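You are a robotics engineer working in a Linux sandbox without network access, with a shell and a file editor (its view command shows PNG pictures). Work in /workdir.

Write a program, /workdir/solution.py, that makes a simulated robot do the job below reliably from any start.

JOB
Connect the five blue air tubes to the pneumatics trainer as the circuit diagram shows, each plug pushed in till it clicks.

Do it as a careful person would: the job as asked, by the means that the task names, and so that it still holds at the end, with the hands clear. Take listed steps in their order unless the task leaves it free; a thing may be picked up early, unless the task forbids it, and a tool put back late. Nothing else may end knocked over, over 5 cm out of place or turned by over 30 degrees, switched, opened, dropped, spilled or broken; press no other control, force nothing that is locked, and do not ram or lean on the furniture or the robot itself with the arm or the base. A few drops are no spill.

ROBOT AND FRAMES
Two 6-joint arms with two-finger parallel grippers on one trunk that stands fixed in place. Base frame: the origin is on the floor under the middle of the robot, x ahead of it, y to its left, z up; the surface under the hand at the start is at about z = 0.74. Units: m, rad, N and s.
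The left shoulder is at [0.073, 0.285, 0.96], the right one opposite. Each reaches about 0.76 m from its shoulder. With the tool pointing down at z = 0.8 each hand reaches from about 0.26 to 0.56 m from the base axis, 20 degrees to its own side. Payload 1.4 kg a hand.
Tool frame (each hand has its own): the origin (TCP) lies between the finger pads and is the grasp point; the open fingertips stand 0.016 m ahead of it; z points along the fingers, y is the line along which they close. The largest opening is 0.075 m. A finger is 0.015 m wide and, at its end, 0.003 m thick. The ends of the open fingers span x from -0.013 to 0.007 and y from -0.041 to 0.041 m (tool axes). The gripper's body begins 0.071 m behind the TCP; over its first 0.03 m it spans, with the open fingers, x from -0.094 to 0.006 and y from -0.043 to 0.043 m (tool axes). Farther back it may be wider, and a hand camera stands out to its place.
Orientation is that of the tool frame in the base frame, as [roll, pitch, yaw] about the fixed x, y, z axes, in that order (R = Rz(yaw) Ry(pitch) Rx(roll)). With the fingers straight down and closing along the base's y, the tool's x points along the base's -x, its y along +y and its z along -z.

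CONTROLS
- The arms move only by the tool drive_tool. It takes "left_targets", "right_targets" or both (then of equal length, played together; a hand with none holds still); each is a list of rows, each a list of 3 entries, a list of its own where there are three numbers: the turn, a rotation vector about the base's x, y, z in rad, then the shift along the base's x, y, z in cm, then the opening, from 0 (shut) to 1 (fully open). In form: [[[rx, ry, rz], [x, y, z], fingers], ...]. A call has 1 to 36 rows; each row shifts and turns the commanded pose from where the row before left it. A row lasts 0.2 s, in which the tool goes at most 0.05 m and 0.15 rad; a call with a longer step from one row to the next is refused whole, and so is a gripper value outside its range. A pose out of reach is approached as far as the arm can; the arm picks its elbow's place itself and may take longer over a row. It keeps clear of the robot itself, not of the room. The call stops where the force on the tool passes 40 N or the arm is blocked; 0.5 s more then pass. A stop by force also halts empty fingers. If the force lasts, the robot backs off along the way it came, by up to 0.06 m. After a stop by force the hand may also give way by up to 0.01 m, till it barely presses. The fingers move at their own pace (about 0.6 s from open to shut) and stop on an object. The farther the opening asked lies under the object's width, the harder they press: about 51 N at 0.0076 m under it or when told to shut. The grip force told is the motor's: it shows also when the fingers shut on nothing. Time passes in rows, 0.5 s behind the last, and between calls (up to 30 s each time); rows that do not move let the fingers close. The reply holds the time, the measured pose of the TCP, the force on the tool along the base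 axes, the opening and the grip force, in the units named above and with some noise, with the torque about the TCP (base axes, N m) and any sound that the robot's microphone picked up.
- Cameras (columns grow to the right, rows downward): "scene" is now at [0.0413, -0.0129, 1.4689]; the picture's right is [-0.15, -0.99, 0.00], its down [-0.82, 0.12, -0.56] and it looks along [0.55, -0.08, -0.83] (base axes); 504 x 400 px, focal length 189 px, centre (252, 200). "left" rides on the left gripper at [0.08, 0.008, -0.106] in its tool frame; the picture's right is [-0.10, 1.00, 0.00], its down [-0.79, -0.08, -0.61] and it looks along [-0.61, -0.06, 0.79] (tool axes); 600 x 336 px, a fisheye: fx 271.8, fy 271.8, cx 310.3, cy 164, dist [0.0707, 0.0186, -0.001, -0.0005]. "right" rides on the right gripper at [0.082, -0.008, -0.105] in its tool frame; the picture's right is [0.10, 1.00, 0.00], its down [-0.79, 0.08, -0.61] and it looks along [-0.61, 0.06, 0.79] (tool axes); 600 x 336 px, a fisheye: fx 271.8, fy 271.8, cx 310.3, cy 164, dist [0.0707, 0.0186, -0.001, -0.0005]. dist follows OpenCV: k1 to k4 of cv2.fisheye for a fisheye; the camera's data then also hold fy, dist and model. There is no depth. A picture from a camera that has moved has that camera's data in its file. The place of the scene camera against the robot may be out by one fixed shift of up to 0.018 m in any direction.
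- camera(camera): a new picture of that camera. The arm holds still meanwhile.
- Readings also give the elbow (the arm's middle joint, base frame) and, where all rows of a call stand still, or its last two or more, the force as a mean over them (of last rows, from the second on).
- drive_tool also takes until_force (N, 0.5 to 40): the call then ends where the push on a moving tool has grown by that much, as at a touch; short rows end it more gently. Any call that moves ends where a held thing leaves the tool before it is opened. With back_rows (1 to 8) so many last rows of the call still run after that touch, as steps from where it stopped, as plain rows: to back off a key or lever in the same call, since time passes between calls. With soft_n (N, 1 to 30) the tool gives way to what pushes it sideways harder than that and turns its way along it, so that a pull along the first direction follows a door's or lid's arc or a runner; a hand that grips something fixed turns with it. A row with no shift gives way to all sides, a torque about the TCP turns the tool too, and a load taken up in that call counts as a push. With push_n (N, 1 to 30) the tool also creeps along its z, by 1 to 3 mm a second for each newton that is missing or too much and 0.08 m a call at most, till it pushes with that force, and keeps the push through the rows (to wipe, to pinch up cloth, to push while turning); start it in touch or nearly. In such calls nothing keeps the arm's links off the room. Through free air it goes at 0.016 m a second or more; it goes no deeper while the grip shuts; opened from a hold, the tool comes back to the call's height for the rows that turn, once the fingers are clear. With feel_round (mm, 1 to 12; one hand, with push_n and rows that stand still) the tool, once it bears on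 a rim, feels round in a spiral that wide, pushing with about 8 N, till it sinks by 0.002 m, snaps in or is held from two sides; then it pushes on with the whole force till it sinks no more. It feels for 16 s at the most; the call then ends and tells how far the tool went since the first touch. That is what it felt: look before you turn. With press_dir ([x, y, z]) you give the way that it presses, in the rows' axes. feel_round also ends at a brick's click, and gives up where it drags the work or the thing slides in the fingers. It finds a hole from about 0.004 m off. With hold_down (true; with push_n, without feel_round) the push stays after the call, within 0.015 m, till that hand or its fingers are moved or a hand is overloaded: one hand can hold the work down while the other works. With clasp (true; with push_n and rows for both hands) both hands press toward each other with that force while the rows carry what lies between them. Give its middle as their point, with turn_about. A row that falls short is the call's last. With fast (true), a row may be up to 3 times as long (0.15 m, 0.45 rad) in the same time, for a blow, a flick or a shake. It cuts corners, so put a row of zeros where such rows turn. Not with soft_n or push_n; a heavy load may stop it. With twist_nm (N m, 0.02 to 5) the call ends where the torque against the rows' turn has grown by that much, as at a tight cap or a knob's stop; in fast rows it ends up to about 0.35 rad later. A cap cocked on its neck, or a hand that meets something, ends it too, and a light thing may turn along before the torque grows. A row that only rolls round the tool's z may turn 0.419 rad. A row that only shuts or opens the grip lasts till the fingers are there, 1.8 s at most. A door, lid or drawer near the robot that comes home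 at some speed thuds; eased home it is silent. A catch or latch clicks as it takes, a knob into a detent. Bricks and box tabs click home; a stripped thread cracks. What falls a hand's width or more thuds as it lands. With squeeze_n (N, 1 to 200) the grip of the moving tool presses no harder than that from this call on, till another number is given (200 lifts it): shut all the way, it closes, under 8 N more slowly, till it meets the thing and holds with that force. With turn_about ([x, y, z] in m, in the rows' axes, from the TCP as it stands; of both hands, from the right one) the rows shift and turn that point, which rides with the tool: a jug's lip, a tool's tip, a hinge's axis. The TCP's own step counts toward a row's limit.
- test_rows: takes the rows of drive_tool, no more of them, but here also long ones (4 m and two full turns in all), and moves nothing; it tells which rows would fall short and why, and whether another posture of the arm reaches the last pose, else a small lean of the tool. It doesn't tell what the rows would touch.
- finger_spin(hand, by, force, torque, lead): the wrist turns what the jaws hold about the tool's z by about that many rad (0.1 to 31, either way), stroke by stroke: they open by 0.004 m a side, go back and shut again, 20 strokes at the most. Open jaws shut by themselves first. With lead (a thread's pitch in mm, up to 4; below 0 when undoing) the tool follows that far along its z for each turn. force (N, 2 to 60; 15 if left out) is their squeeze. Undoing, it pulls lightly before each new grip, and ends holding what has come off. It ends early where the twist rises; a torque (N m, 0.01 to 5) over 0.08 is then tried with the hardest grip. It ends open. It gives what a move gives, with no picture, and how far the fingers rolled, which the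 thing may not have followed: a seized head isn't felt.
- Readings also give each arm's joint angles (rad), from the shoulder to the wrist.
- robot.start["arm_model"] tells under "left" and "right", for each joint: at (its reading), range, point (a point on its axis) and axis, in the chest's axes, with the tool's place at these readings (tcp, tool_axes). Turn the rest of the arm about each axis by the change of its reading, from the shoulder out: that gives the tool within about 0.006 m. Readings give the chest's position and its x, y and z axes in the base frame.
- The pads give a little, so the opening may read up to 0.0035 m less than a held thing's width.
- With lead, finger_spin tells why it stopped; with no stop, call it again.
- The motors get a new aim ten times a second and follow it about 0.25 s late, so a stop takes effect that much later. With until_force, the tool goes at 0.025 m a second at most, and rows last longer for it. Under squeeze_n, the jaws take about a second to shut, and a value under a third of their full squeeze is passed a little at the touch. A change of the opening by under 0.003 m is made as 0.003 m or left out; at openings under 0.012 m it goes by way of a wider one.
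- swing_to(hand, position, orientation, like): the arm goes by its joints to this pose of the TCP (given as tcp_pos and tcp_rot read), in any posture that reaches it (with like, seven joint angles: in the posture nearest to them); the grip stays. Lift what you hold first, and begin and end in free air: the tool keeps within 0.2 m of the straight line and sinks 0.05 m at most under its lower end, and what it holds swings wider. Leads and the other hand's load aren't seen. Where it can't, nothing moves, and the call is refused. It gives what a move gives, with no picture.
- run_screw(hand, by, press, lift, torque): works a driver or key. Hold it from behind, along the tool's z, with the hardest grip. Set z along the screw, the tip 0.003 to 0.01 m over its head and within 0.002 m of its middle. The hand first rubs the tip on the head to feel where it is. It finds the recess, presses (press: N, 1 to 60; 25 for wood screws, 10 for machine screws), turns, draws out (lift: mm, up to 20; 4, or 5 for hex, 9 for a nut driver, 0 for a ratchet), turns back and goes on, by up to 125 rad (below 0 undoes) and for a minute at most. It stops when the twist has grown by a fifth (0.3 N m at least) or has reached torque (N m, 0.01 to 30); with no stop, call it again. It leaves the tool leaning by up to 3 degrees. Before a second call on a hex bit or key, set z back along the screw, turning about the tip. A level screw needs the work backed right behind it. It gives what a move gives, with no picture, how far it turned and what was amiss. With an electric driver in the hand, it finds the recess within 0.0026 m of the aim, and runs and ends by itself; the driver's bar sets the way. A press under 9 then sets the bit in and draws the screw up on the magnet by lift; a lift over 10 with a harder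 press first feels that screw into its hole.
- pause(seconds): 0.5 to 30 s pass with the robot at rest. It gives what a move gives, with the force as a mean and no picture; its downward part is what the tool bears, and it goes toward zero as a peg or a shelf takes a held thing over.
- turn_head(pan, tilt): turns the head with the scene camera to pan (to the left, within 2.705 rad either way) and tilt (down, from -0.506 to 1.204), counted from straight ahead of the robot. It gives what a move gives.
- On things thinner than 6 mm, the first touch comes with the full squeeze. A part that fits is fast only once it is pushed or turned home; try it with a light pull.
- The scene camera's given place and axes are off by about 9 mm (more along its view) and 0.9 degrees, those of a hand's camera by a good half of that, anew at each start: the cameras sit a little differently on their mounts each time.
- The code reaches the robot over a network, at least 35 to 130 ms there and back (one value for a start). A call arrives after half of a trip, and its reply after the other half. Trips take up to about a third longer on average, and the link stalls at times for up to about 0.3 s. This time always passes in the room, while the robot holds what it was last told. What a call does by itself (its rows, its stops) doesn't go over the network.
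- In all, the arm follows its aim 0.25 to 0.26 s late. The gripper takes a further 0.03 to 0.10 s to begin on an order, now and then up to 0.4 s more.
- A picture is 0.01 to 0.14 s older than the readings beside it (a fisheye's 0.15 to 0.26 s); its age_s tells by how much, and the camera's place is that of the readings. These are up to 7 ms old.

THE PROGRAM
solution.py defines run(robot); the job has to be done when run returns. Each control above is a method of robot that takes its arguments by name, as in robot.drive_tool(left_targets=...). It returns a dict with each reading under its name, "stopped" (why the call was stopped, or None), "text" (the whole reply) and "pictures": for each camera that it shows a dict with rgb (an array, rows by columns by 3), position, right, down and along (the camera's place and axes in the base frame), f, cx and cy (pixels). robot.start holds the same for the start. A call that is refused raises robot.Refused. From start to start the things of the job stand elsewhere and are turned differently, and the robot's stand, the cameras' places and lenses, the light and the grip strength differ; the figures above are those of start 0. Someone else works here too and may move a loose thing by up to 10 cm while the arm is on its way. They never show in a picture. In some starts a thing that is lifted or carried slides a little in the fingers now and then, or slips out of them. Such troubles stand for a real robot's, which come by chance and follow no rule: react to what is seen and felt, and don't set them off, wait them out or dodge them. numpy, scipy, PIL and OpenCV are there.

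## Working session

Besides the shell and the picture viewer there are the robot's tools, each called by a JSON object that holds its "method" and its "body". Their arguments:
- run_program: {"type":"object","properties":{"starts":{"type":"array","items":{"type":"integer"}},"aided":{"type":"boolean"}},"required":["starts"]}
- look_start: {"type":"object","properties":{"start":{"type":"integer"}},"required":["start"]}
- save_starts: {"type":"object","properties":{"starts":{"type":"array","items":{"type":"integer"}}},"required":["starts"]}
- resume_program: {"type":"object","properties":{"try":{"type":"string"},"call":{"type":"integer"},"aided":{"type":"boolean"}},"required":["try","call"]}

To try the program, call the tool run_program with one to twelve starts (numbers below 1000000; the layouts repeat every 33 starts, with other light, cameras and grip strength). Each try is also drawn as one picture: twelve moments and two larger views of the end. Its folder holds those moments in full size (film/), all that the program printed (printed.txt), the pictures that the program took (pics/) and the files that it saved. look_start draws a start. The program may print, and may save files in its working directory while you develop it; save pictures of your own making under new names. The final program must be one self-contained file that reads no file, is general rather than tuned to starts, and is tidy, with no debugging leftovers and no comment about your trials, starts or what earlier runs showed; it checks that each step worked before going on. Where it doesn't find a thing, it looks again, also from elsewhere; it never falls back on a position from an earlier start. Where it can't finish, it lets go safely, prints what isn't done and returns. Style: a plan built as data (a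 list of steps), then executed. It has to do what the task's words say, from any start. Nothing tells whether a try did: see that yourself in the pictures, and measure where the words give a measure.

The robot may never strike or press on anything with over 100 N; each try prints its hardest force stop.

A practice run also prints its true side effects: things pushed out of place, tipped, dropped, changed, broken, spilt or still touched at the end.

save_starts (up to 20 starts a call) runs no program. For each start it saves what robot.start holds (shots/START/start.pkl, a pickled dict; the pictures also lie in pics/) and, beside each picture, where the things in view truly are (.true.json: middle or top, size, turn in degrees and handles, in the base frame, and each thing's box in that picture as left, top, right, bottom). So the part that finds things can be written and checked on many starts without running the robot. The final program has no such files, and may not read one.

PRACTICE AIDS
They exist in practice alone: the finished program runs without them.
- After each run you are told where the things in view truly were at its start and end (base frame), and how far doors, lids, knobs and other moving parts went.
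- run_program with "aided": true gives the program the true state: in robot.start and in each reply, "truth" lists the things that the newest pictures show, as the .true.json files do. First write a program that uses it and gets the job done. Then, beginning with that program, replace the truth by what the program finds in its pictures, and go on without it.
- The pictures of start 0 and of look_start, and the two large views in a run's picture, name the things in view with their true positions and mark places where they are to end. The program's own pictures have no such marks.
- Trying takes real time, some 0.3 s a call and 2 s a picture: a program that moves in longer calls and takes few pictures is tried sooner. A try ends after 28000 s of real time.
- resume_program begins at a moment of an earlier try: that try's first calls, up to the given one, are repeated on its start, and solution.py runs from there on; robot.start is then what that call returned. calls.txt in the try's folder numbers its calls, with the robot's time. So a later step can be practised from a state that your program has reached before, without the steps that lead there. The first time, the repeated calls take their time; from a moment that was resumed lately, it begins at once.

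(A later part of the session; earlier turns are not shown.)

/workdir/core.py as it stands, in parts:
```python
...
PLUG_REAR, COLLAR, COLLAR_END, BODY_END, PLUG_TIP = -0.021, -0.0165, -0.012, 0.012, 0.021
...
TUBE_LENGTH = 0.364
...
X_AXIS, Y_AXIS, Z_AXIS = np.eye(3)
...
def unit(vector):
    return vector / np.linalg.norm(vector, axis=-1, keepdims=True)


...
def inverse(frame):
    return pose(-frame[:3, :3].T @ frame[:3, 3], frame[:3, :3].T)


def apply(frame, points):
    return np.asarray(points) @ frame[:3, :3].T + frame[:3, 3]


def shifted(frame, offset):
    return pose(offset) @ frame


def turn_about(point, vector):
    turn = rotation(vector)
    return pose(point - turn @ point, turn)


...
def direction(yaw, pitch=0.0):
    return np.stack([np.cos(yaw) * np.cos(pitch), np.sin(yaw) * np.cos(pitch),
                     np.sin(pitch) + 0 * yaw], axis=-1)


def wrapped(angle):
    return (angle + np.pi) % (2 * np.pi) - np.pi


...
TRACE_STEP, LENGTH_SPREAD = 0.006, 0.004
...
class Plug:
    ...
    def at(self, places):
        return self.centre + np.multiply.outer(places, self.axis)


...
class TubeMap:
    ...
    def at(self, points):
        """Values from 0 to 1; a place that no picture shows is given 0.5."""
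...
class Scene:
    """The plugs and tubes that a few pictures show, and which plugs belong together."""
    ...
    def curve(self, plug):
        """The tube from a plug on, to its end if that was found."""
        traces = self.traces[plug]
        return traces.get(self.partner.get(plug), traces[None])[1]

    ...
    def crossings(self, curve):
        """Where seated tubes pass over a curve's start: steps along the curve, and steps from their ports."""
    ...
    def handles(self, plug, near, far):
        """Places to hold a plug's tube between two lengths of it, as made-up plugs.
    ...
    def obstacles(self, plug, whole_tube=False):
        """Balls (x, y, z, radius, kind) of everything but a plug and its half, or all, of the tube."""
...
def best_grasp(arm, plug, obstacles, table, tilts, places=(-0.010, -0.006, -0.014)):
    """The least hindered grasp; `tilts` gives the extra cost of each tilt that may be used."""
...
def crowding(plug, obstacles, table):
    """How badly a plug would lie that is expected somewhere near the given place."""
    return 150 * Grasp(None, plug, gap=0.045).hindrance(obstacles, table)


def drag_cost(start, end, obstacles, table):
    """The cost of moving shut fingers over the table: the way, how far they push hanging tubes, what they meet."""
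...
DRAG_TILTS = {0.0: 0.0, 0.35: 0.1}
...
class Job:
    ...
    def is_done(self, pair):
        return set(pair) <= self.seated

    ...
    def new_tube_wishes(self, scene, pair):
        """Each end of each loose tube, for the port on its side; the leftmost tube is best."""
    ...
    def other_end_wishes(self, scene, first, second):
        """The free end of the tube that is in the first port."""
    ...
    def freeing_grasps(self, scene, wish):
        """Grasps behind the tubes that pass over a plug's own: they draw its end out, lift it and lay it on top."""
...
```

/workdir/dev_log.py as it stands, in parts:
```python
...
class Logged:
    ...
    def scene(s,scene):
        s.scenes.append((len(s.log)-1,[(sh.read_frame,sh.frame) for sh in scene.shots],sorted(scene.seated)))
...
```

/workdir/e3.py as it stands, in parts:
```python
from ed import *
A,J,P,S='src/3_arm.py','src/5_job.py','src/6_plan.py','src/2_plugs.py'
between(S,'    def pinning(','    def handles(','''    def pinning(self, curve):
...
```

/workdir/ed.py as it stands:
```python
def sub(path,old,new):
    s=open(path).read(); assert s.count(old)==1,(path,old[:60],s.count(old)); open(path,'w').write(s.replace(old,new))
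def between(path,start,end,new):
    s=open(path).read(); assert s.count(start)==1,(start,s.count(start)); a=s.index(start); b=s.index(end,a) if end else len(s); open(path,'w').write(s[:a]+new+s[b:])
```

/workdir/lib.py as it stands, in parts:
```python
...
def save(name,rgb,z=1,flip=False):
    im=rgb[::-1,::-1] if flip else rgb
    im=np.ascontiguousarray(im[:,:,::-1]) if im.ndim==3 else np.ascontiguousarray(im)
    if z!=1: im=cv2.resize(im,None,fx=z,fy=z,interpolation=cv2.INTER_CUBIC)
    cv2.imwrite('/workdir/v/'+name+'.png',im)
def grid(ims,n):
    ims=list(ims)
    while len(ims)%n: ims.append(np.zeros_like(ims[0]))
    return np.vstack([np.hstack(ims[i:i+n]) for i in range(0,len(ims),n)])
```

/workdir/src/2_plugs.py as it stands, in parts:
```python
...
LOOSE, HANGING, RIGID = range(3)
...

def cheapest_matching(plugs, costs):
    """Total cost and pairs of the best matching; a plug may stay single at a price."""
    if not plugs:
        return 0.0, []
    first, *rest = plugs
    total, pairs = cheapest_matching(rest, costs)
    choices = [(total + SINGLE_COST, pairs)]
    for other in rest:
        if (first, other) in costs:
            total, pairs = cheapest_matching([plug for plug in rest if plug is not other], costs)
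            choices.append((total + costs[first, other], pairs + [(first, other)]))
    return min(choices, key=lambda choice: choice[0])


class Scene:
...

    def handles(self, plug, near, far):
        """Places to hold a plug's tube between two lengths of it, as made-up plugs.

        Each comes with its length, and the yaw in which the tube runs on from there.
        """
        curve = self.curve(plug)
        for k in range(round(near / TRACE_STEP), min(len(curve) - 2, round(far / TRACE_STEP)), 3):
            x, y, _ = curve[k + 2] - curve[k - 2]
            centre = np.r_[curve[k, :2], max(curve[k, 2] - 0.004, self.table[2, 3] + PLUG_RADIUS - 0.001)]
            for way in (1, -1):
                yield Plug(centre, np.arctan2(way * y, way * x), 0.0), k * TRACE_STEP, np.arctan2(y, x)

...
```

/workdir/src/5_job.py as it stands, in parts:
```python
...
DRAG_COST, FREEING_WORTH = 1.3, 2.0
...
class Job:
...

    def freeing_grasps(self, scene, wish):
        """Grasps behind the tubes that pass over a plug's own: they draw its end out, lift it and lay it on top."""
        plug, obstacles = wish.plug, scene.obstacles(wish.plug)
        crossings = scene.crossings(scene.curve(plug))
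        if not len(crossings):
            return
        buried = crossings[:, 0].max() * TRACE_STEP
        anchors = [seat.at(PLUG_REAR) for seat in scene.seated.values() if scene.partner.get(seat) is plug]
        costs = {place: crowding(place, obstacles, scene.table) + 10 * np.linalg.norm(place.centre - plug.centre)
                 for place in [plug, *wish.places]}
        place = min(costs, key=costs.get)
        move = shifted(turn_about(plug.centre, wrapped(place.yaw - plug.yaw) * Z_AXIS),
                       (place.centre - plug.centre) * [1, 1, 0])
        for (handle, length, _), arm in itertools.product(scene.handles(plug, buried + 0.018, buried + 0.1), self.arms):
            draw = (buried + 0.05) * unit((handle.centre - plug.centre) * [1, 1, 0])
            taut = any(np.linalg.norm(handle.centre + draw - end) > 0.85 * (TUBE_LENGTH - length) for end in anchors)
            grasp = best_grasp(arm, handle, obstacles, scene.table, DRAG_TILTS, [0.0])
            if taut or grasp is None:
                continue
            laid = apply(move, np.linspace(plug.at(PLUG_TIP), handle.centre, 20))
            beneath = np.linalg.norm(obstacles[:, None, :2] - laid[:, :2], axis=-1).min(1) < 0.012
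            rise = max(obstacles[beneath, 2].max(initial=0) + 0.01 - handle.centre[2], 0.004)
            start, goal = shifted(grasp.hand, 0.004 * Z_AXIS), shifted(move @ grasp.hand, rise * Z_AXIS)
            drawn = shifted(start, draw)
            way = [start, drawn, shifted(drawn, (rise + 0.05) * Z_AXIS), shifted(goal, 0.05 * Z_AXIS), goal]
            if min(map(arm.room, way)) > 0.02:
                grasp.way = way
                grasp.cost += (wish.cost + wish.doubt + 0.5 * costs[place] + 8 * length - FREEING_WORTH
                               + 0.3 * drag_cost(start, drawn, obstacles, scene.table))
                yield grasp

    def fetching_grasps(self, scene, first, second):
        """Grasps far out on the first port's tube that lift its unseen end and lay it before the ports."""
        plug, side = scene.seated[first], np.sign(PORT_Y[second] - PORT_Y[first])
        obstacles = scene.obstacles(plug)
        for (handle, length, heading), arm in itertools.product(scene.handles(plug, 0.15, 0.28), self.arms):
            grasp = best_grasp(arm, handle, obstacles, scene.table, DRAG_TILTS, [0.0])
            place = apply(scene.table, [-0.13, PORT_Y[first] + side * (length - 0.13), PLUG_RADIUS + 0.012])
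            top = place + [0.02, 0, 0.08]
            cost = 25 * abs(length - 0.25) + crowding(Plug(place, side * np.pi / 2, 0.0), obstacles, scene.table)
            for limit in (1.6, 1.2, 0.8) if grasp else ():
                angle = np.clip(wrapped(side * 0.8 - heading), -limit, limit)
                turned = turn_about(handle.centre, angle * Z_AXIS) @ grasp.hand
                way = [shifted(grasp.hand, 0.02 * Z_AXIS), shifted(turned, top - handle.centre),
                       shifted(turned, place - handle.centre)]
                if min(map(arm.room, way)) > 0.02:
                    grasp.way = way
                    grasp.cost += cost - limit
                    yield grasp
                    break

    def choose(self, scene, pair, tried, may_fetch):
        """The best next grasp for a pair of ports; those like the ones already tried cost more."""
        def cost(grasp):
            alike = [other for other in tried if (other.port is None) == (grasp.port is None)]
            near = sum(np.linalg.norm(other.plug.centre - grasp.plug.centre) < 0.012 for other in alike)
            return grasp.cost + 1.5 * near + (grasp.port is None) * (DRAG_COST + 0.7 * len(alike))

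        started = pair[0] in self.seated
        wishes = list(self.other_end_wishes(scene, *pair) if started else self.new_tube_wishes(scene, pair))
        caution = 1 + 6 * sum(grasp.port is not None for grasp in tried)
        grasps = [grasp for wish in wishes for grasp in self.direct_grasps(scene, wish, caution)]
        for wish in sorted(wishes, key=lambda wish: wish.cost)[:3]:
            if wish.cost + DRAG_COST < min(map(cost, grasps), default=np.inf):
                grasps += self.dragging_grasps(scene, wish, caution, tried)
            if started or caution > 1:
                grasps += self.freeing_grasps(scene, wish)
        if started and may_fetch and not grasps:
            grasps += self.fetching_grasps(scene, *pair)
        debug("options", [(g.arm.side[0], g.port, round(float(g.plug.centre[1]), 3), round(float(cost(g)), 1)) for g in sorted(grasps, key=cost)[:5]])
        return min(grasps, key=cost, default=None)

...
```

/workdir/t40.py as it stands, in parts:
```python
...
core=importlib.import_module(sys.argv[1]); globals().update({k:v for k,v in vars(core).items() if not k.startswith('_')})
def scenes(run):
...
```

```bash
cd /workdir; export OMP_NUM_THREADS=1 OPENBLAS_NUM_THREADS=1; cat > t71.py <<'E'
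import sys,re,pickle,numpy as np,core,cv2,lib
from core import *
cases=[a.split(':') for a in sys.argv[1:]]; sys.argv[1:]=['core']
import t40
core.debug=lambda *a:None; core.debug_partner=lambda *a:None
ims=[]
for run,c,a,b in cases:
    for call,job,shots,T in t40.scenes(run):
        if call!=int(c): continue
        sc=Scene(shots,job.calibration,job.seated,[p for p in job.circuit if job.is_done(p)]); w=next(job.other_end_wishes(sc,int(a),int(b))); plug=w.plug
        cr=sc.crossings(sc.curve(plug)); print(run,c,'plug',apply(inverse(sc.table),plug.centre).round(3),round(plug.yaw,2),sorted(set(cr[:,0].tolist())))
        buried=cr[:,0].max()*TRACE_STEP
        for h,length,_ in list(sc.handles(plug,buried+0.018,buried+0.1))[::2]:
            draw=(buried+0.05)*unit((h.centre-plug.centre)*[1,1,0])
            g=[best_grasp(arm,h,sc.obstacles(plug),sc.table,DRAG_TILTS,[0.0]) for arm in job.arms]
            print('  ',round(length,3),round(np.linalg.norm(h.centre+draw-sc.seated[int(a)].at(PLUG_REAR))/(TUBE_LENGTH-length),2),[x and round(x.cost,1) for x in g])
        print('  ',[round(g.cost,1) for g in job.freeing_grasps(sc,w)])
        im=np.full((330,600,3),230,np.uint8)
        P=lambda p:np.int32((apply(inverse(sc.table),p)[...,[1,0]]*-900+[30,30]))
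        for p in sc.plugs:
            cv2.polylines(im,[P(sc.curve(p))],False,(255,0,0) if p is plug else (0,0,200),2); cv2.polylines(im,[P(p.at([-.02,.02]))],False,(0,0,0),6)
        ims.append(im); break
lib.save('a',lib.grid(ims,2),1)
E
python3 t71.py 056_start1322:233:2:6 056_start1327:233:2:6 056_start1347:205:2:6 056_start1347:341:8:5 056_start1344:274:5:8 056_start1347:468:7:9 2>&1 | tail -50; grep GRASP runs/056_start1347/notes.txt runs/056_start1344/notes.txt | cut -c1-140 | grep -E ":(341|274|468) "
```

```text
056_start1322 233 plug [-0.146 -0.283  0.005] -1.01 [4, 5, 6, 7, 8, 9, 10, 11]
   0.084 0.83 [None, np.float64(2.6)]
   0.102 0.93 [None, 0.0]
   0.12 1.04 [None, 0.1]
   0.138 1.14 [np.float64(0.2), 0.1]
   0.156 1.24 [0.0, 0.1]
   [np.float64(8.9)]
056_start1327 233 plug [-0.129 -0.284  0.006] -1.01 [3, 4, 5, 13, 14, 15]
   0.108 1.0 [None, 0.0]
   0.126 1.13 [None, 0.0]
   0.144 1.26 [None, 0.0]
   0.162 1.38 [0.0, 0.0]
   0.18 1.47 [0.0, 0.1]
   []
Traceback (most recent call last):
  File "/workdir/t71.py", line 10, in <module>
    sc=Scene(shots,job.calibration,job.seated,[p for p in job.circuit if job.is_done(p)]); w=next(job.other_end_wishes(sc,int(a),int(b))); plug=w.plug
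                                                                                             ~~~~^^^^^^^^^^^^^^^^^^^^^^^^^^^^^^^^^^^^^^^^
  File "/workdir/core.py", line 1585, in other_end_wishes
    plug = scene.partner.get(scene.seated[first])
                             ~~~~~~~~~~~~^^^^^^^
KeyError: 2
runs/056_start1347/notes.txt:341 GRASP [5, 8] left 5 [-0.143 -0.165  0.007] 0.128 0.6 -0.01 0.024 5.4814 None
runs/056_start1347/notes.txt:468 GRASP [7, 9] right 9 [-0.13  -0.225  0.009] 0.3512 0.6 -0.006 0.019 9.3454 None
runs/056_start1344/notes.txt:274 GRASP [5, 8] right 5 [-0.061 -0.187  0.004] -0.002 0.6 -0.014 0.019 2.8993 None
```

```bash
cd /workdir; export OMP_NUM_THREADS=1 OPENBLAS_NUM_THREADS=1; PYTHONPATH=. python3 - <<'E'
from ed import *
between('src/5_job.py','    def freeing_grasps(','    def fetching_grasps(','''    def freeing_grasps(self, scene, wish):
        """Grasps behind the tubes that pass over a plug's own: they draw its end out, lift it and lay it on top."""
        plug, obstacles = wish.plug, scene.obstacles(wish.plug)
        crossings = scene.crossings(scene.curve(plug))
        if not len(crossings):
            return
        buried = crossings[:, 0].max() * TRACE_STEP
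        costs = {place: crowding(place, obstacles, scene.table) + 10 * np.linalg.norm(place.centre - plug.centre)
                 for place in [plug, *wish.places]}
        place = min(costs, key=costs.get)
        move = shifted(turn_about(plug.centre, wrapped(place.yaw - plug.yaw) * Z_AXIS),
                       (place.centre - plug.centre) * [1, 1, 0])
        for (handle, length, _), arm in itertools.product(scene.handles(plug, buried + 0.018, buried + 0.1), self.arms):
            grasp = best_grasp(arm, handle, obstacles, scene.table, DRAG_TILTS, [0.0])
            draw = scene.way_out(plug, length) if grasp else None
            if draw is None:
                continue
            laid = apply(move, scene.end_of(plug, length))
            rise = max(obstacles[is_near(obstacles, laid, 0.012), 2].max(initial=0) + 0.01 - handle.centre[2], 0.004)
            start, goal = shifted(grasp.hand, 0.004 * Z_AXIS), shifted(move @ grasp.hand, rise * Z_AXIS)
            drawn = shifted(start, draw)
            way = [start, drawn, shifted(drawn, (rise + 0.05) * Z_AXIS), shifted(goal, 0.05 * Z_AXIS), goal]
            if min(map(arm.room, way)) > 0.02:
                grasp.way = way
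                grasp.cost += (wish.cost + wish.doubt + 0.5 * costs[place] + 8 * length - FREEING_WORTH
                               + 0.5 * drag_cost(start, drawn, obstacles, scene.table))
                yield grasp

''')
sub('src/2_plugs.py','''    def handles(self, plug, near, far):''','''    def end_of(self, plug, length):
        """Points of a plug and of so much of its tube."""
        return np.vstack([plug.at(np.arange(PLUG_TIP, PLUG_REAR, -TRACE_STEP)),
                          self.curve(plug)[:round(length / TRACE_STEP) + 1]])

    def way_out(self, plug, length):
        """The shortest pull that gets a tube's end of this length from under the connected tubes, or None.

        It must leave the rest of the tube slack.
        """
        end, obstacles = self.end_of(plug, length), self.obstacles(plug)
        anchors = [seat.at(PLUG_REAR) for seat in self.seated.values() if self.partner.get(seat) is plug]
        x, y, _ = end[-1] - end[0]
        for distance, angle in itertools.product(np.arange(0.04, 0.19, 0.01), (0, -0.3, 0.3, -0.6, 0.6, -0.9, 0.9)):
            pull = distance * direction(np.arctan2(y, x) + angle)
            is_slack = all(np.linalg.norm(end[-1] + pull - anchor) < 0.87 * (TUBE_LENGTH - length) for anchor in anchors)
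            if is_slack and not is_near(obstacles[obstacles[:, 4] != LOOSE], end + pull, 0.02).any():
                return pull
        return None

    def handles(self, plug, near, far):''')
sub('src/2_plugs.py','''def cheapest_matching(''','''def is_near(points, others, distance):
    """Which of the points are within a distance of any of the others, seen from above."""
    return np.linalg.norm(points[:, None, :2] - others[:, :2], axis=-1).min(1) < distance


def cheapest_matching(''')
s=open('t71.py').read()
a=s.index("            draw=(buried"); b=s.index("        print('  ',[round(g.cost")
s=s[:a]+"            d=sc.way_out(plug,length); print('  ',round(length,3),None if d is None else d[:2].round(3))\n"+s[b:]
s=s.replace("        ims.append(im); break","""        g=min(job.freeing_grasps(sc,w),key=lambda g:g.cost,default=None)
        if g:
            L=np.linalg.norm(sc.curve(plug)[:,:2]-g.plug.centre[:2],axis=1).argmin()*TRACE_STEP
            for k,col in ((1,(0,160,0)),(4,(255,160,0))): cv2.polylines(im,[P(apply(g.way[k]@inverse(g.hand),sc.end_of(plug,L)))],False,col,2)
        ims.append(im); break""").replace("[round(g.cost,1) for","[round(float(g.cost),1) for")
open('t71.py','w').write(s)
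E
./build.sh dev_log.py dev_run.py; python3 t71.py 056_start1322:233:2:6 056_start1327:233:2:6 056_start1347:205:6:2 056_start1347:341:8:5 056_start1344:274:8:5 056_start1347:468:7:9 056_start1339:415:8:5 056_start1348:228:6:2  2>&1 | tail -70;  grep GRASP runs/056_start1347/notes.txt | cut -c1-100
```

```text
056_start1322 233 plug [-0.146 -0.283  0.005] -1.01 [4, 5, 6, 7, 8, 9, 10, 11]
   0.084 [-0.036  0.017]
   0.102 [-0.036  0.017]
   0.12 None
   0.138 None
   0.156 None
   [1.4, 8.8, -0.9]
056_start1327 233 plug [-0.129 -0.284  0.006] -1.01 [3, 4, 5, 13, 14, 15]
   0.108 None
   0.126 None
   0.144 None
   0.162 None
   0.18 None
   []
Traceback (most recent call last):
  File "/workdir/t71.py", line 10, in <module>
    sc=Scene(shots,job.calibration,job.seated,[p for p in job.circuit if job.is_done(p)]); w=next(job.other_end_wishes(sc,int(a),int(b))); plug=w.plug
                                                                                             ~~~~^^^^^^^^^^^^^^^^^^^^^^^^^^^^^^^^^^^^^^^^
  File "/workdir/core.py", line 1610, in other_end_wishes
    plug = scene.partner.get(scene.seated[first])
                             ~~~~~~~~~~~~^^^^^^^
KeyError: 6
45 GRASP [0, 1] left 1 [-0.067 -0.011  0.004] -0.0823 0.45 -0.01 0.03 0.2066 None
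85 GRASP [1, 0] left 0 [-0.086  0.066  0.005] 0.6962 0.45 -0.01 0.03 0.0 None
124 GRASP [3, 4] left 4 [-0.049 -0.261  0.004] -0.3837 0.45 -0.01 0.03 0.3862 None
163 GRASP [4, 3] left 3 [-0.014 -0.172  0.006] -0.1514 0.6 -0.01 0.03 0.15 None
205 GRASP [2, 6] left 6 [-0.128 -0.213  0.007] 0.2547 0.45 -0.01 0.03 3.4321 None
231 GRASP [2, 6] left 6 [-0.104 -0.375  0.006] 0.0661 0.45 -0.01 0.03 3.6557 None
273 GRASP [6, 2] left None [-0.177 -0.292  0.005] 0.607 0.35 -0.0 0.03 2.6615 (2, array([ 0.02, -0.0
294 GRASP [6, 2] left 2 [-0.032 -0.259  0.006] 0.2435 0.6 -0.014 0.019 2.1156 None
341 GRASP [5, 8] left 5 [-0.143 -0.165  0.007] 0.128 0.6 -0.01 0.024 5.4814 None
366 GRASP [5, 8] right 8 [-0.064 -0.698  0.006] -0.255 0.45 -0.01 0.03 2.3758 None
375 GRASP [5, 8] right 8 [-0.065 -0.698  0.006] -0.2497 0.45 -0.01 0.03 2.1739 None
415 GRASP [8, 5] left 5 [-0.024 -0.387  0.003] 0.0742 0.45 -0.01 0.019 0.42 None
468 GRASP [7, 9] right 9 [-0.13  -0.225  0.009] 0.3512 0.6 -0.006 0.019 9.3454 None
477 GRASP [7, 9] left None [-0.19  -0.164  0.005] 0.1498 0.35 -0.0 0.024 6.4353 (2, array([0.02, 0.0
498 GRASP [7, 9] left 7 [-0.128 -0.124  0.007] 0.1663 0.45 -0.01 0.03 2.336 None
544 GRASP [7, 9] left None [-0.107 -0.479  0.006] -0.0561 0.35 -0.0 0.019 1.7122 (2, array([-0.03, -
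573 GRASP [7, 9] right 9 [-0.053 -0.517  0.007] -0.396 0.45 -0.01 0.03 0.0 None
```

```bash
cd /workdir; export OMP_NUM_THREADS=1 OPENBLAS_NUM_THREADS=1; python3 - <<'E'
s=open('t71.py').read()
s=s.replace("w=next(job.other_end_wishes(sc,int(a),int(b))); plug=w.plug","W=list(job.other_end_wishes(sc,int(a),int(b)) if int(a) in sc.seated else job.new_tube_wishes(sc,(int(a),int(b)))); w=min([w for w in W if len(sc.crossings(sc.curve(w.plug)))],key=lambda w:w.cost); plug=w.plug")
s=s.replace("d=sc.way_out(plug,length); print('  ',round(length,3),None if d is None else d[:2].round(3))","d=sc.way_out(plug,length); print('  ',round(length,3),None if d is None else d[:2].round(3),end='')")
open('t71.py','w').write(s)
E
python3 t71.py 056_start1322:233:2:6 056_start1327:233:2:6 056_start1347:205:6:2 056_start1347:341:8:5 056_start1344:274:8:5 056_start1347:468:7:9 056_start1339:415:8:5 056_start1348:228:6:2  2>&1 | tail -70
```

```text
056_start1322 233 plug [-0.146 -0.283  0.005] -1.01 [4, 5, 6, 7, 8, 9, 10, 11]
   0.084 [-0.036  0.017]   0.102 [-0.036  0.017]   0.12 None   0.138 None   0.156 None   [1.4, 8.8, -0.9]
056_start1327 233 plug [-0.129 -0.284  0.006] -1.01 [3, 4, 5, 13, 14, 15]
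   0.108 None   0.126 None   0.144 None   0.162 None   0.18 None   []
056_start1347 205 plug [-0.127 -0.213  0.006] 0.25 [5, 6]
   0.054 [-0.032 -0.073]   0.072 [-0.032 -0.073]   0.09 [-0.032 -0.073]   0.108 [-0.032 -0.073]   0.126 [-0.033 -0.073]   [1.9, 1.9, 1.9, 2.0, 2.0, 2.1, 2.2, 2.3, 2.3, 2.3, 2.3]
056_start1347 341 plug [-0.143 -0.165  0.007] 0.13 [16]
   0.114 [-0.083 -0.034]   0.132 [-0.089 -0.046]   0.15 [-0.084 -0.054]   0.168 [-0.079 -0.062]   0.186 [-0.08  -0.075]   [30.9, 26.8, 25.2, 25.2, 27.1]
056_start1344 274 plug [-0.061 -0.187  0.004] -0.01 [8, 9, 10]
   0.078 [-0.057  0.07 ]   0.096 [-0.058  0.069]   0.114 [-0.06   0.067]   0.132 [-0.062  0.065]   0.15 [-0.066  0.062]   [9.7, 9.7, 12.6, 12.6, 2.2, 1.5, 1.5, 1.6, 1.6]
056_start1347 468 plug [-0.13  -0.225  0.009] 0.35 [0, 1, 4]
   0.042 [-0.065 -0.046]   0.06 [-0.065 -0.046]   0.078 [-0.066 -0.046]   0.096 [-0.066 -0.046]   0.114 [-0.067 -0.044]   [4.6, 4.2, 4.4, 4.5, 4.7]
056_start1339 415 plug [-0.055 -0.292  0.005] 0.64 [5, 6]
   0.054 [-0.08 -0.06]   0.072 [-0.081 -0.059]   0.09 [-0.081 -0.058]   0.108 [-0.081 -0.058]   0.126 [-0.059 -0.081]   [1.8, -1.2, 12.3, 13.2, 12.7]
056_start1348 228 plug [-0.07  -0.223  0.007] 0.56 [2, 3, 4, 5]
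   0.048 [-0.024 -0.055]   0.066 [-0.024 -0.055]   0.084 [-0.024 -0.055]   0.102 [-0.025 -0.055]   0.12 [-0.024 -0.055]   [9.1, 17.8, 17.8, -0.5, 2.9, 2.9, -0.9, -0.7, -0.7, -0.8, -0.8, -0.8, -0.6, -0.7, -0.7]
```

View /workdir/v/a.png

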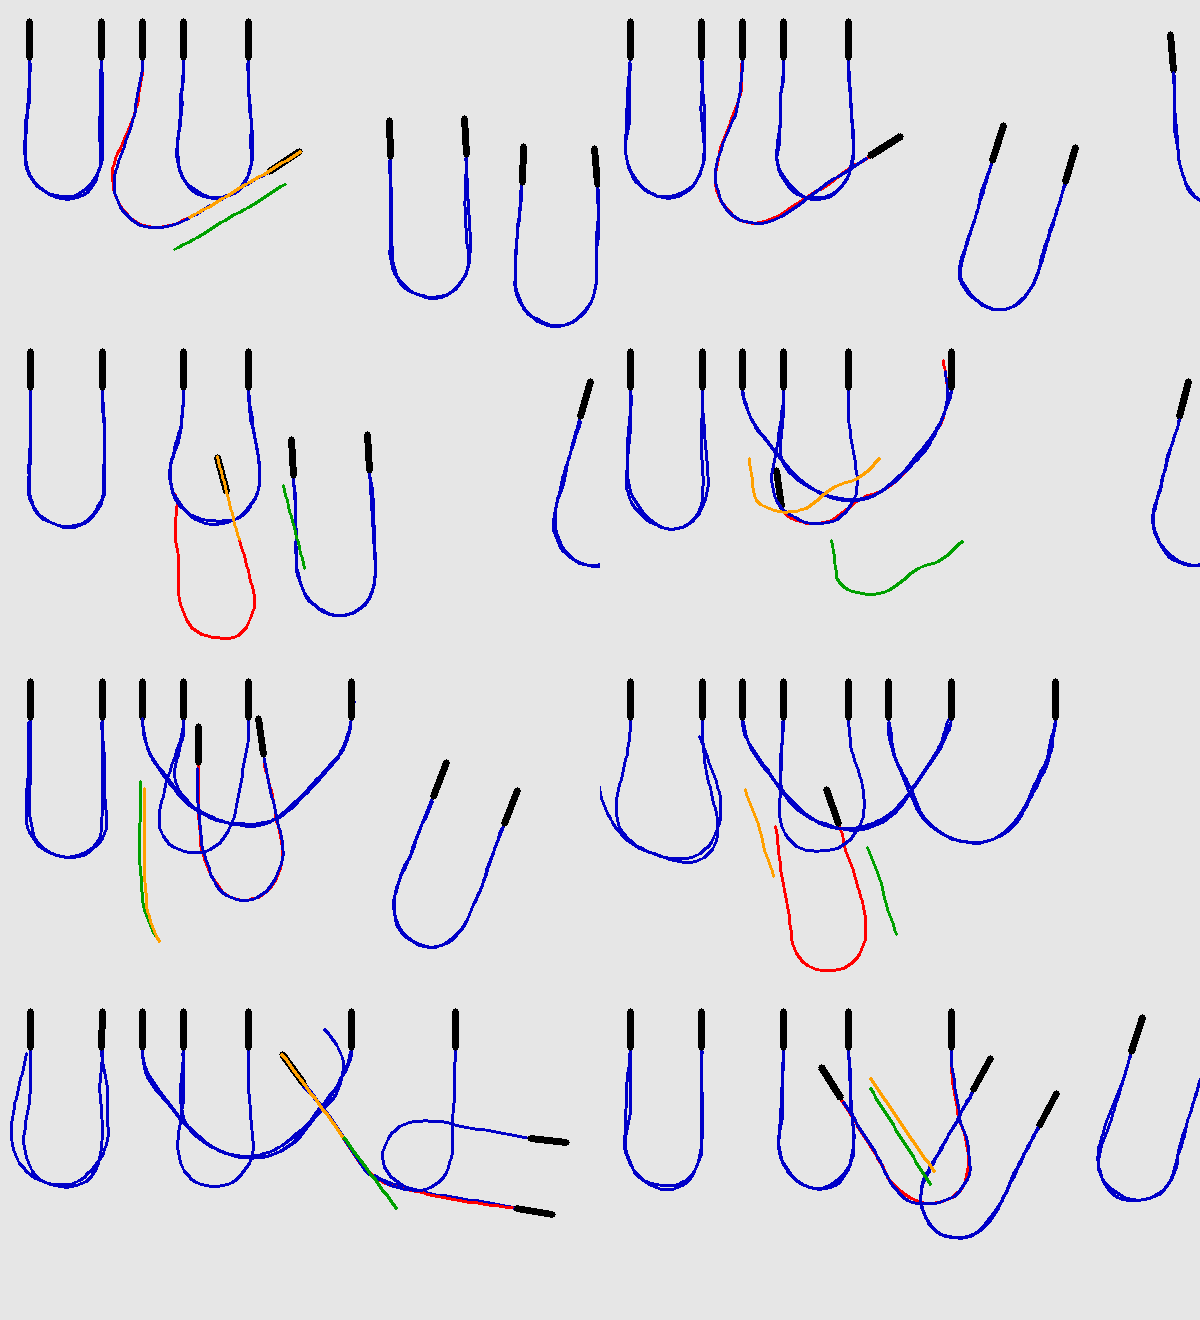

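```bash
cd /workdir; export OMP_NUM_THREADS=1 OPENBLAS_NUM_THREADS=1; PYTHONPATH=. python3 - <<'E'
from ed import *
sub('src/2_plugs.py','''        """The shortest pull that gets a tube's end of this length from under the connected tubes, or None.

        It must leave the rest of the tube slack.
        """''','''        """A short, straight pull that gets a tube's end of this length from under the connected tubes, or None.

        It must leave the rest of the tube slack.
        """''')
sub('src/2_plugs.py','''        for distance, angle in itertools.product(np.arange(0.04, 0.19, 0.01), (0, -0.3, 0.3, -0.6, 0.6, -0.9, 0.9)):
''','''        pulls = itertools.product(np.arange(0.05, 0.19, 0.01), np.linspace(-0.75, 0.75, 7))
        for distance, angle in sorted(pulls, key=lambda pull: pull[0] + 0.1 * pull[1] ** 2):
''')
sub('src/2_plugs.py','''            is_slack = all(np.linalg.norm(end[-1] + pull - anchor) < 0.87 * (TUBE_LENGTH - length) for anchor in anchors)
            if is_slack and not''','''            span = max((np.linalg.norm(end[-1] + pull - anchor) for anchor in anchors), default=0)
            if span < 0.87 * (TUBE_LENGTH - length) and not''')
sub('src/5_job.py','if started or caution > 1:','if tried:')
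E
./build.sh dev_log.py dev_run.py; sed -i 's/^            if tried:$/            if True:/' solution.py; grep -n "if True:" solution.py
```

```text
1730:            if True:
```

{"method": "run_program", "body": {"starts": [1336,1339,1347,1344,1348,1417], "aided": true}}

```text
start 1336: the program ran to its end; ended at 985 s after 763 calls; force stops 0; side effects: none; picture: runs/061_start1336/film.png
truly, at the start (base frame, m): blue air tube middle [0.349, 0.405, 0.744]; tube plug middle [0.462, 0.42, 0.746], turned -104.0 degrees; tube plug middle [0.442, 0.338, 0.746], turned -104.0 degrees; blue air tube middle [0.32, 0.268, 0.744]; tube plug middle [0.432, 0.25, 0.746], turned -121.0 degrees; tube plug middle [0.389, 0.178, 0.746], turned -121.0 degrees; blue air tube middle [0.316, 0.074, 0.744]; tube plug middle [0.425, 0.108, 0.746], turned -94.0 degrees; tube plug middle [0.419, 0.025, 0.746], turned -94.0 degrees; blue air tube middle [0.333, -0.031, 0.744]; tube plug middle [0.447, -0.036, 0.746], turned -114.0 degrees; tube plug middle [0.413, -0.113, 0.746], turned -114.0 degrees; blue air tube middle [0.323, -0.294, 0.744]; tube plug middle [0.411, -0.221, 0.746], turned -72.0 degrees; tube plug middle [0.437, -0.3, 0.746], turned -72.0 degrees; circuit diagram middle [0.657, 0.009, 0.873], turned -89.0 degrees
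truly, at the end (base frame, m): blue air tube middle [0.374, 0.315, 0.766]; tube plug middle [0.479, 0.355, 0.785], turned -91.0 degrees; tube plug middle [0.479, 0.275, 0.784], turned -90.0 degrees; blue air tube middle [0.375, 0.148, 0.765]; tube plug middle [0.479, 0.185, 0.785], turned -90.0 degrees; tube plug middle [0.479, 0.112, 0.785], turned -90.0 degrees; blue air tube middle [0.387, 0.114, 0.772]; tube plug middle [0.479, 0.23, 0.785], turned -89.0 degrees; tube plug middle [0.479, -0.002, 0.784], turned -92.0 degrees; blue air tube middle [0.38, -0.024, 0.77]; tube plug middle [0.479, 0.067, 0.785], turned -89.0 degrees; tube plug middle [0.479, -0.118, 0.785], turned -91.0 degrees; blue air tube middle [0.381, -0.144, 0.771]; tube plug middle [0.479, -0.048, 0.785], turned -89.0 degrees; tube plug middle [0.479, -0.242, 0.785], turned -91.0 degrees; teal t-shirt middle [0.398, -0.741, 0.77], its own corners (two of the hem, then the upper outer ends) [[0.32, -0.72, 0.742], [0.387, -0.769, 0.744], [0.386, -0.826, 0.741], [0.343, -0.651, 0.741]], the middle of its top edge [0.496, -0.765, 0.749], 17% lying open
All five tubes are connected.
calls 764

start 1339: the program ran to its end; ended at 2977 s after 2169 calls; force stops 1, the hardest at 40 N; side effects: none; picture: runs/061_start1339/film.png
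truly, at the start (base frame, m): blue air tube middle [0.266, 0.042, 0.747]; tube plug middle [0.338, 0.129, 0.746], turned -59.0 degrees; tube plug middle [0.366, 0.077, 0.747], turned -47.0 degrees; blue air tube middle [0.286, -0.011, 0.745]; tube plug middle [0.413, -0.014, 0.746], turned -112.0 degrees; tube plug middle [0.33, -0.127, 0.747], turned -136.0 degrees; blue air tube middle [0.349, -0.113, 0.744]; tube plug middle [0.445, -0.048, 0.746], turned -77.0 degrees; tube plug middle [0.463, -0.142, 0.746], turned -83.0 degrees; blue air tube middle [0.264, -0.245, 0.748]; tube plug middle [0.307, -0.148, 0.751], turned -46.0 degrees; tube plug middle [0.354, -0.178, 0.746], turned -34.0 degrees; blue air tube middle [0.252, -0.231, 0.745]; tube plug middle [0.351, -0.286, 0.747], turned -141.0 degrees; tube plug middle [0.285, -0.341, 0.746], turned -142.0 degrees; circuit diagram middle [0.652, -0.113, 0.873], turned -92.0 degrees
truly, at the end (base frame, m): blue air tube middle [0.374, 0.164, 0.768]; tube plug middle [0.479, 0.205, 0.785], turned -89.0 degrees; tube plug middle [0.479, 0.125, 0.785], turned -90.0 degrees; blue air tube middle [0.374, -0.002, 0.767]; tube plug middle [0.479, 0.035, 0.785], turned -90.0 degrees; tube plug middle [0.479, -0.038, 0.785], turned -89.0 degrees; blue air tube middle [0.387, -0.036, 0.777]; tube plug middle [0.479, 0.08, 0.785], turned -89.0 degrees; tube plug middle [0.479, -0.153, 0.785], turned -90.0 degrees; blue air tube middle [0.381, -0.18, 0.769]; tube plug middle [0.478, -0.083, 0.784], turned -90.0 degrees; tube plug middle [0.479, -0.268, 0.784], turned -90.0 degrees; blue air tube middle [0.387, -0.283, 0.77]; tube plug middle [0.478, -0.198, 0.784], turned 90.0 degrees; tube plug middle [0.479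, -0.392, 0.785], turned 90.0 degrees
While connecting yellow OUT to cylinder A: the right hand does not get where it should
While connecting yellow OUT to cylinder A: the tube is caught
While connecting yellow OUT to cylinder A: the fingers have lost their hold
While connecting green OUT to cylinder B: the fingers have lost their hold
While connecting green OUT to cylinder B: the fingers did not close on the tube
While connecting green OUT to cylinder B: the fingers have lost their hold
While connecting green OUT to cylinder B: the fingers did not close on the tube
While connecting green OUT to cylinder B: something is in the hand's way
While connecting green OUT to cylinder B: something is in the hand's way
Could not connect green OUT to cylinder B: no plug could be brought in
While connecting green OUT to cylinder B: the tube is caught
While connecting green OUT to cylinder B: something is in the hand's way
While connecting green OUT to cylinder B: something is in the hand's way
While connecting green OUT to cylinder B: something is in the hand's way
While connecting green OUT to cylinder B: something is in the hand's way
All five tubes are connected.
calls 2170

start 1347: the program ran to its end; ended at 1009 s after 762 calls; force stops 0; side effects: none; picture: runs/061_start1347/film.png
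truly, at the start (base frame, m): blue air tube middle [0.37, 0.444, 0.744]; tube plug middle [0.479, 0.478, 0.746], turned -94.0 degrees; tube plug middle [0.473, 0.394, 0.746], turned -94.0 degrees; blue air tube middle [0.299, 0.206, 0.744]; tube plug middle [0.391, 0.273, 0.746], turned -75.0 degrees; tube plug middle [0.413, 0.192, 0.746], turned -75.0 degrees; blue air tube middle [0.41, 0.225, 0.748]; tube plug middle [0.522, 0.223, 0.746], turned -113.0 degrees; tube plug middle [0.489, 0.145, 0.746], turned -113.0 degrees; blue air tube middle [0.328, 0.065, 0.744]; tube plug middle [0.431, 0.114, 0.746], turned -86.0 degrees; tube plug middle [0.437, 0.03, 0.746], turned -86.0 degrees; blue air tube middle [0.382, -0.226, 0.744]; tube plug middle [0.495, -0.211, 0.746], turned -104.0 degrees; tube plug middle [0.475, -0.292, 0.746], turned -104.0 degrees
truly, at the end (base frame, m): blue air tube middle [0.424, 0.365, 0.768]; tube plug middle [0.529, 0.405, 0.785], turned -91.0 degrees; tube plug middle [0.529, 0.325, 0.785], turned -90.0 degrees; blue air tube middle [0.431, -0.094, 0.771]; tube plug middle [0.529, 0.002, 0.785], turned -89.0 degrees; tube plug middle [0.528, -0.192, 0.784], turned -91.0 degrees; blue air tube middle [0.426, 0.199, 0.766]; tube plug middle [0.529, 0.235, 0.785], turned -90.0 degrees; tube plug middle [0.529, 0.163, 0.785], turned -90.0 degrees; blue air tube middle [0.437, 0.164, 0.773]; tube plug middle [0.529, 0.28, 0.785], turned -89.0 degrees; tube plug middle [0.529, 0.048, 0.785], turned -91.0 degrees; blue air tube middle [0.43, 0.025, 0.771]; tube plug middle [0.529, 0.117, 0.785], turned -90.0 degrees; tube plug middle [0.529, -0.068, 0.785], turned -91.0 degrees; teal t-shirt middle [0.448, -0.69, 0.77], its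 own corners (two of the hem, then the upper outer ends) [[0.371, -0.669, 0.742], [0.437, -0.719, 0.744], [0.436, -0.776, 0.741], [0.393, -0.601, 0.741]], the middle of its top edge [0.547, -0.715, 0.749], 17% lying open
All five tubes are connected.
calls 763

start 1344: the program ran to its end; ended at 1306 s after 1004 calls; force stops 0; side effects: none; picture: runs/061_start1344/film.png
truly, at the start (base frame, m): blue air tube middle [0.295, 0.232, 0.744]; tube plug middle [0.364, 0.323, 0.746], turned -59.0 degrees; tube plug middle [0.408, 0.251, 0.746], turned -59.0 degrees; blue air tube middle [0.393, 0.006, 0.745]; tube plug middle [0.473, 0.079, 0.746], turned -63.0 degrees; tube plug middle [0.511, 0.005, 0.746], turned -63.0 degrees; blue air tube middle [0.329, -0.019, 0.752]; tube plug middle [0.427, 0.041, 0.746], turned -82.0 degrees; tube plug middle [0.439, -0.042, 0.746], turned -82.0 degrees; blue air tube middle [0.282, 0.021, 0.743]; tube plug middle [0.394, -0.001, 0.746], turned -123.0 degrees; tube plug middle [0.349, -0.071, 0.746], turned -123.0 degrees; blue air tube middle [0.325, -0.151, 0.744]; tube plug middle [0.439, -0.15, 0.746], turned -111.0 degrees; tube plug middle [0.409, -0.229, 0.746], turned -111.0 degrees
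truly, at the end (base frame, m): blue air tube middle [0.424, 0.264, 0.769]; tube plug middle [0.529, 0.305, 0.785], turned -90.0 degrees; tube plug middle [0.529, 0.225, 0.785], turned -90.0 degrees; blue air tube middle [0.426, 0.112, 0.766]; tube plug middle [0.529, 0.135, 0.784], turned -91.0 degrees; tube plug middle [0.529, 0.062, 0.785], turned -90.0 degrees; blue air tube middle [0.433, -0.085, 0.768]; tube plug middle [0.529, 0.017, 0.784], turned -89.0 degrees; tube plug middle [0.529, -0.168, 0.785], turned -91.0 degrees; blue air tube middle [0.437, 0.064, 0.775]; tube plug middle [0.529, 0.179, 0.785], turned -89.0 degrees; tube plug middle [0.529, -0.053, 0.785], turned -91.0 degrees; blue air tube middle [0.431, -0.195, 0.774]; tube plug middle [0.529, -0.098, 0.785], turned -89.0 degrees; tube plug middle [0.529, -0.292, 0.785], turned -91.0 degrees
While connecting green OUT to cylinder B: the fingers have lost their hold
Could not connect green OUT to cylinder B: the left hand does not get where it should
All five tubes are connected.
calls 1005

start 1348: the program ran to its end; ended at 928 s after 700 calls; force stops 0; side effects: none; picture: runs/061_start1348/film.png
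truly, at the start (base frame, m): blue air tube middle [0.365, 0.293, 0.744]; tube plug middle [0.462, 0.353, 0.746], turned -80.0 degrees; tube plug middle [0.477, 0.271, 0.746], turned -80.0 degrees; blue air tube middle [0.359, 0.164, 0.744]; tube plug middle [0.47, 0.187, 0.746], turned -98.0 degrees; tube plug middle [0.46, 0.122, 0.746], turned -90.0 degrees; blue air tube middle [0.399, 0.053, 0.744]; tube plug middle [0.514, 0.045, 0.746], turned -115.0 degrees; tube plug middle [0.475, -0.03, 0.746], turned -115.0 degrees; blue air tube middle [0.366, -0.074, 0.744]; tube plug middle [0.479, -0.086, 0.746], turned -118.0 degrees; tube plug middle [0.44, -0.161, 0.746], turned -118.0 degrees; blue air tube middle [0.41, -0.269, 0.744]; tube plug middle [0.524, -0.26, 0.746], turned -107.0 degrees; tube plug middle [0.499, -0.34, 0.746], turned -107.0 degrees; circuit diagram middle [0.705, 0.045, 0.873], turned -89.0 degrees
truly, at the end (base frame, m): blue air tube middle [0.424, 0.265, 0.765]; tube plug middle [0.529, 0.305, 0.784], turned -91.0 degrees; tube plug middle [0.529, 0.225, 0.784], turned -90.0 degrees; blue air tube middle [0.425, 0.098, 0.763]; tube plug middle [0.529, 0.135, 0.784], turned -91.0 degrees; tube plug middle [0.528, 0.062, 0.784], turned -90.0 degrees; blue air tube middle [0.437, 0.064, 0.771]; tube plug middle [0.529, 0.179, 0.785], turned -89.0 degrees; tube plug middle [0.529, -0.052, 0.785], turned -92.0 degrees; blue air tube middle [0.43, -0.074, 0.769]; tube plug middle [0.529, 0.017, 0.785], turned -89.0 degrees; tube plug middle [0.528, -0.168, 0.784], turned -90.0 degrees; blue air tube middle [0.431, -0.194, 0.769]; tube plug middle [0.529, -0.098, 0.785], turned -89.0 degrees; tube plug middle [0.528, -0.292, 0.784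], turned -91.0 degrees
All five tubes are connected.
calls 701

start 1417: the program ran to its end; ended at 973 s after 741 calls; force stops 0; side effects: none; picture: runs/061_start1417/film.png
truly, at the start (base frame, m): blue air tube middle [0.318, 0.143, 0.746]; tube plug middle [0.42, 0.207, 0.746], turned -79.0 degrees; tube plug middle [0.428, 0.103, 0.747], turned -88.0 degrees; blue air tube middle [0.411, 0.112, 0.744]; tube plug middle [0.498, 0.183, 0.746], turned -73.0 degrees; tube plug middle [0.525, 0.112, 0.746], turned -69.0 degrees; blue air tube middle [0.392, 0.027, 0.744]; tube plug middle [0.51, 0.06, 0.746], turned -111.0 degrees; tube plug middle [0.48, -0.019, 0.746], turned -111.0 degrees; blue air tube middle [0.41, -0.135, 0.744]; tube plug middle [0.522, -0.161, 0.746], turned -125.0 degrees; tube plug middle [0.47, -0.235, 0.746], turned -128.0 degrees; blue air tube middle [0.369, -0.243, 0.745]; tube plug middle [0.471, -0.187, 0.747], turned -83.0 degrees; tube plug middle [0.477, -0.271, 0.746], turned -81.0 degrees
truly, at the end (base frame, m): blue air tube middle [0.424, 0.214, 0.768]; tube plug middle [0.529, 0.255, 0.785], turned -90.0 degrees; tube plug middle [0.529, 0.175, 0.785], turned -89.0 degrees; blue air tube middle [0.425, 0.047, 0.763]; tube plug middle [0.529, 0.085, 0.785], turned -90.0 degrees; tube plug middle [0.529, 0.012, 0.784], turned -89.0 degrees; blue air tube middle [0.44, 0.004, 0.772]; tube plug middle [0.529, 0.129, 0.785], turned -89.0 degrees; tube plug middle [0.529, -0.102, 0.785], turned -92.0 degrees; blue air tube middle [0.43, -0.127, 0.77]; tube plug middle [0.529, -0.033, 0.785], turned -89.0 degrees; tube plug middle [0.529, -0.218, 0.785], turned -90.0 degrees; blue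 air tube middle [0.431, -0.244, 0.772]; tube plug middle [0.529, -0.148, 0.785], turned -89.0 degrees; tube plug middle [0.529, -0.342, 0.785], turned -90.0 degrees
All five tubes are connected.
calls 742
```

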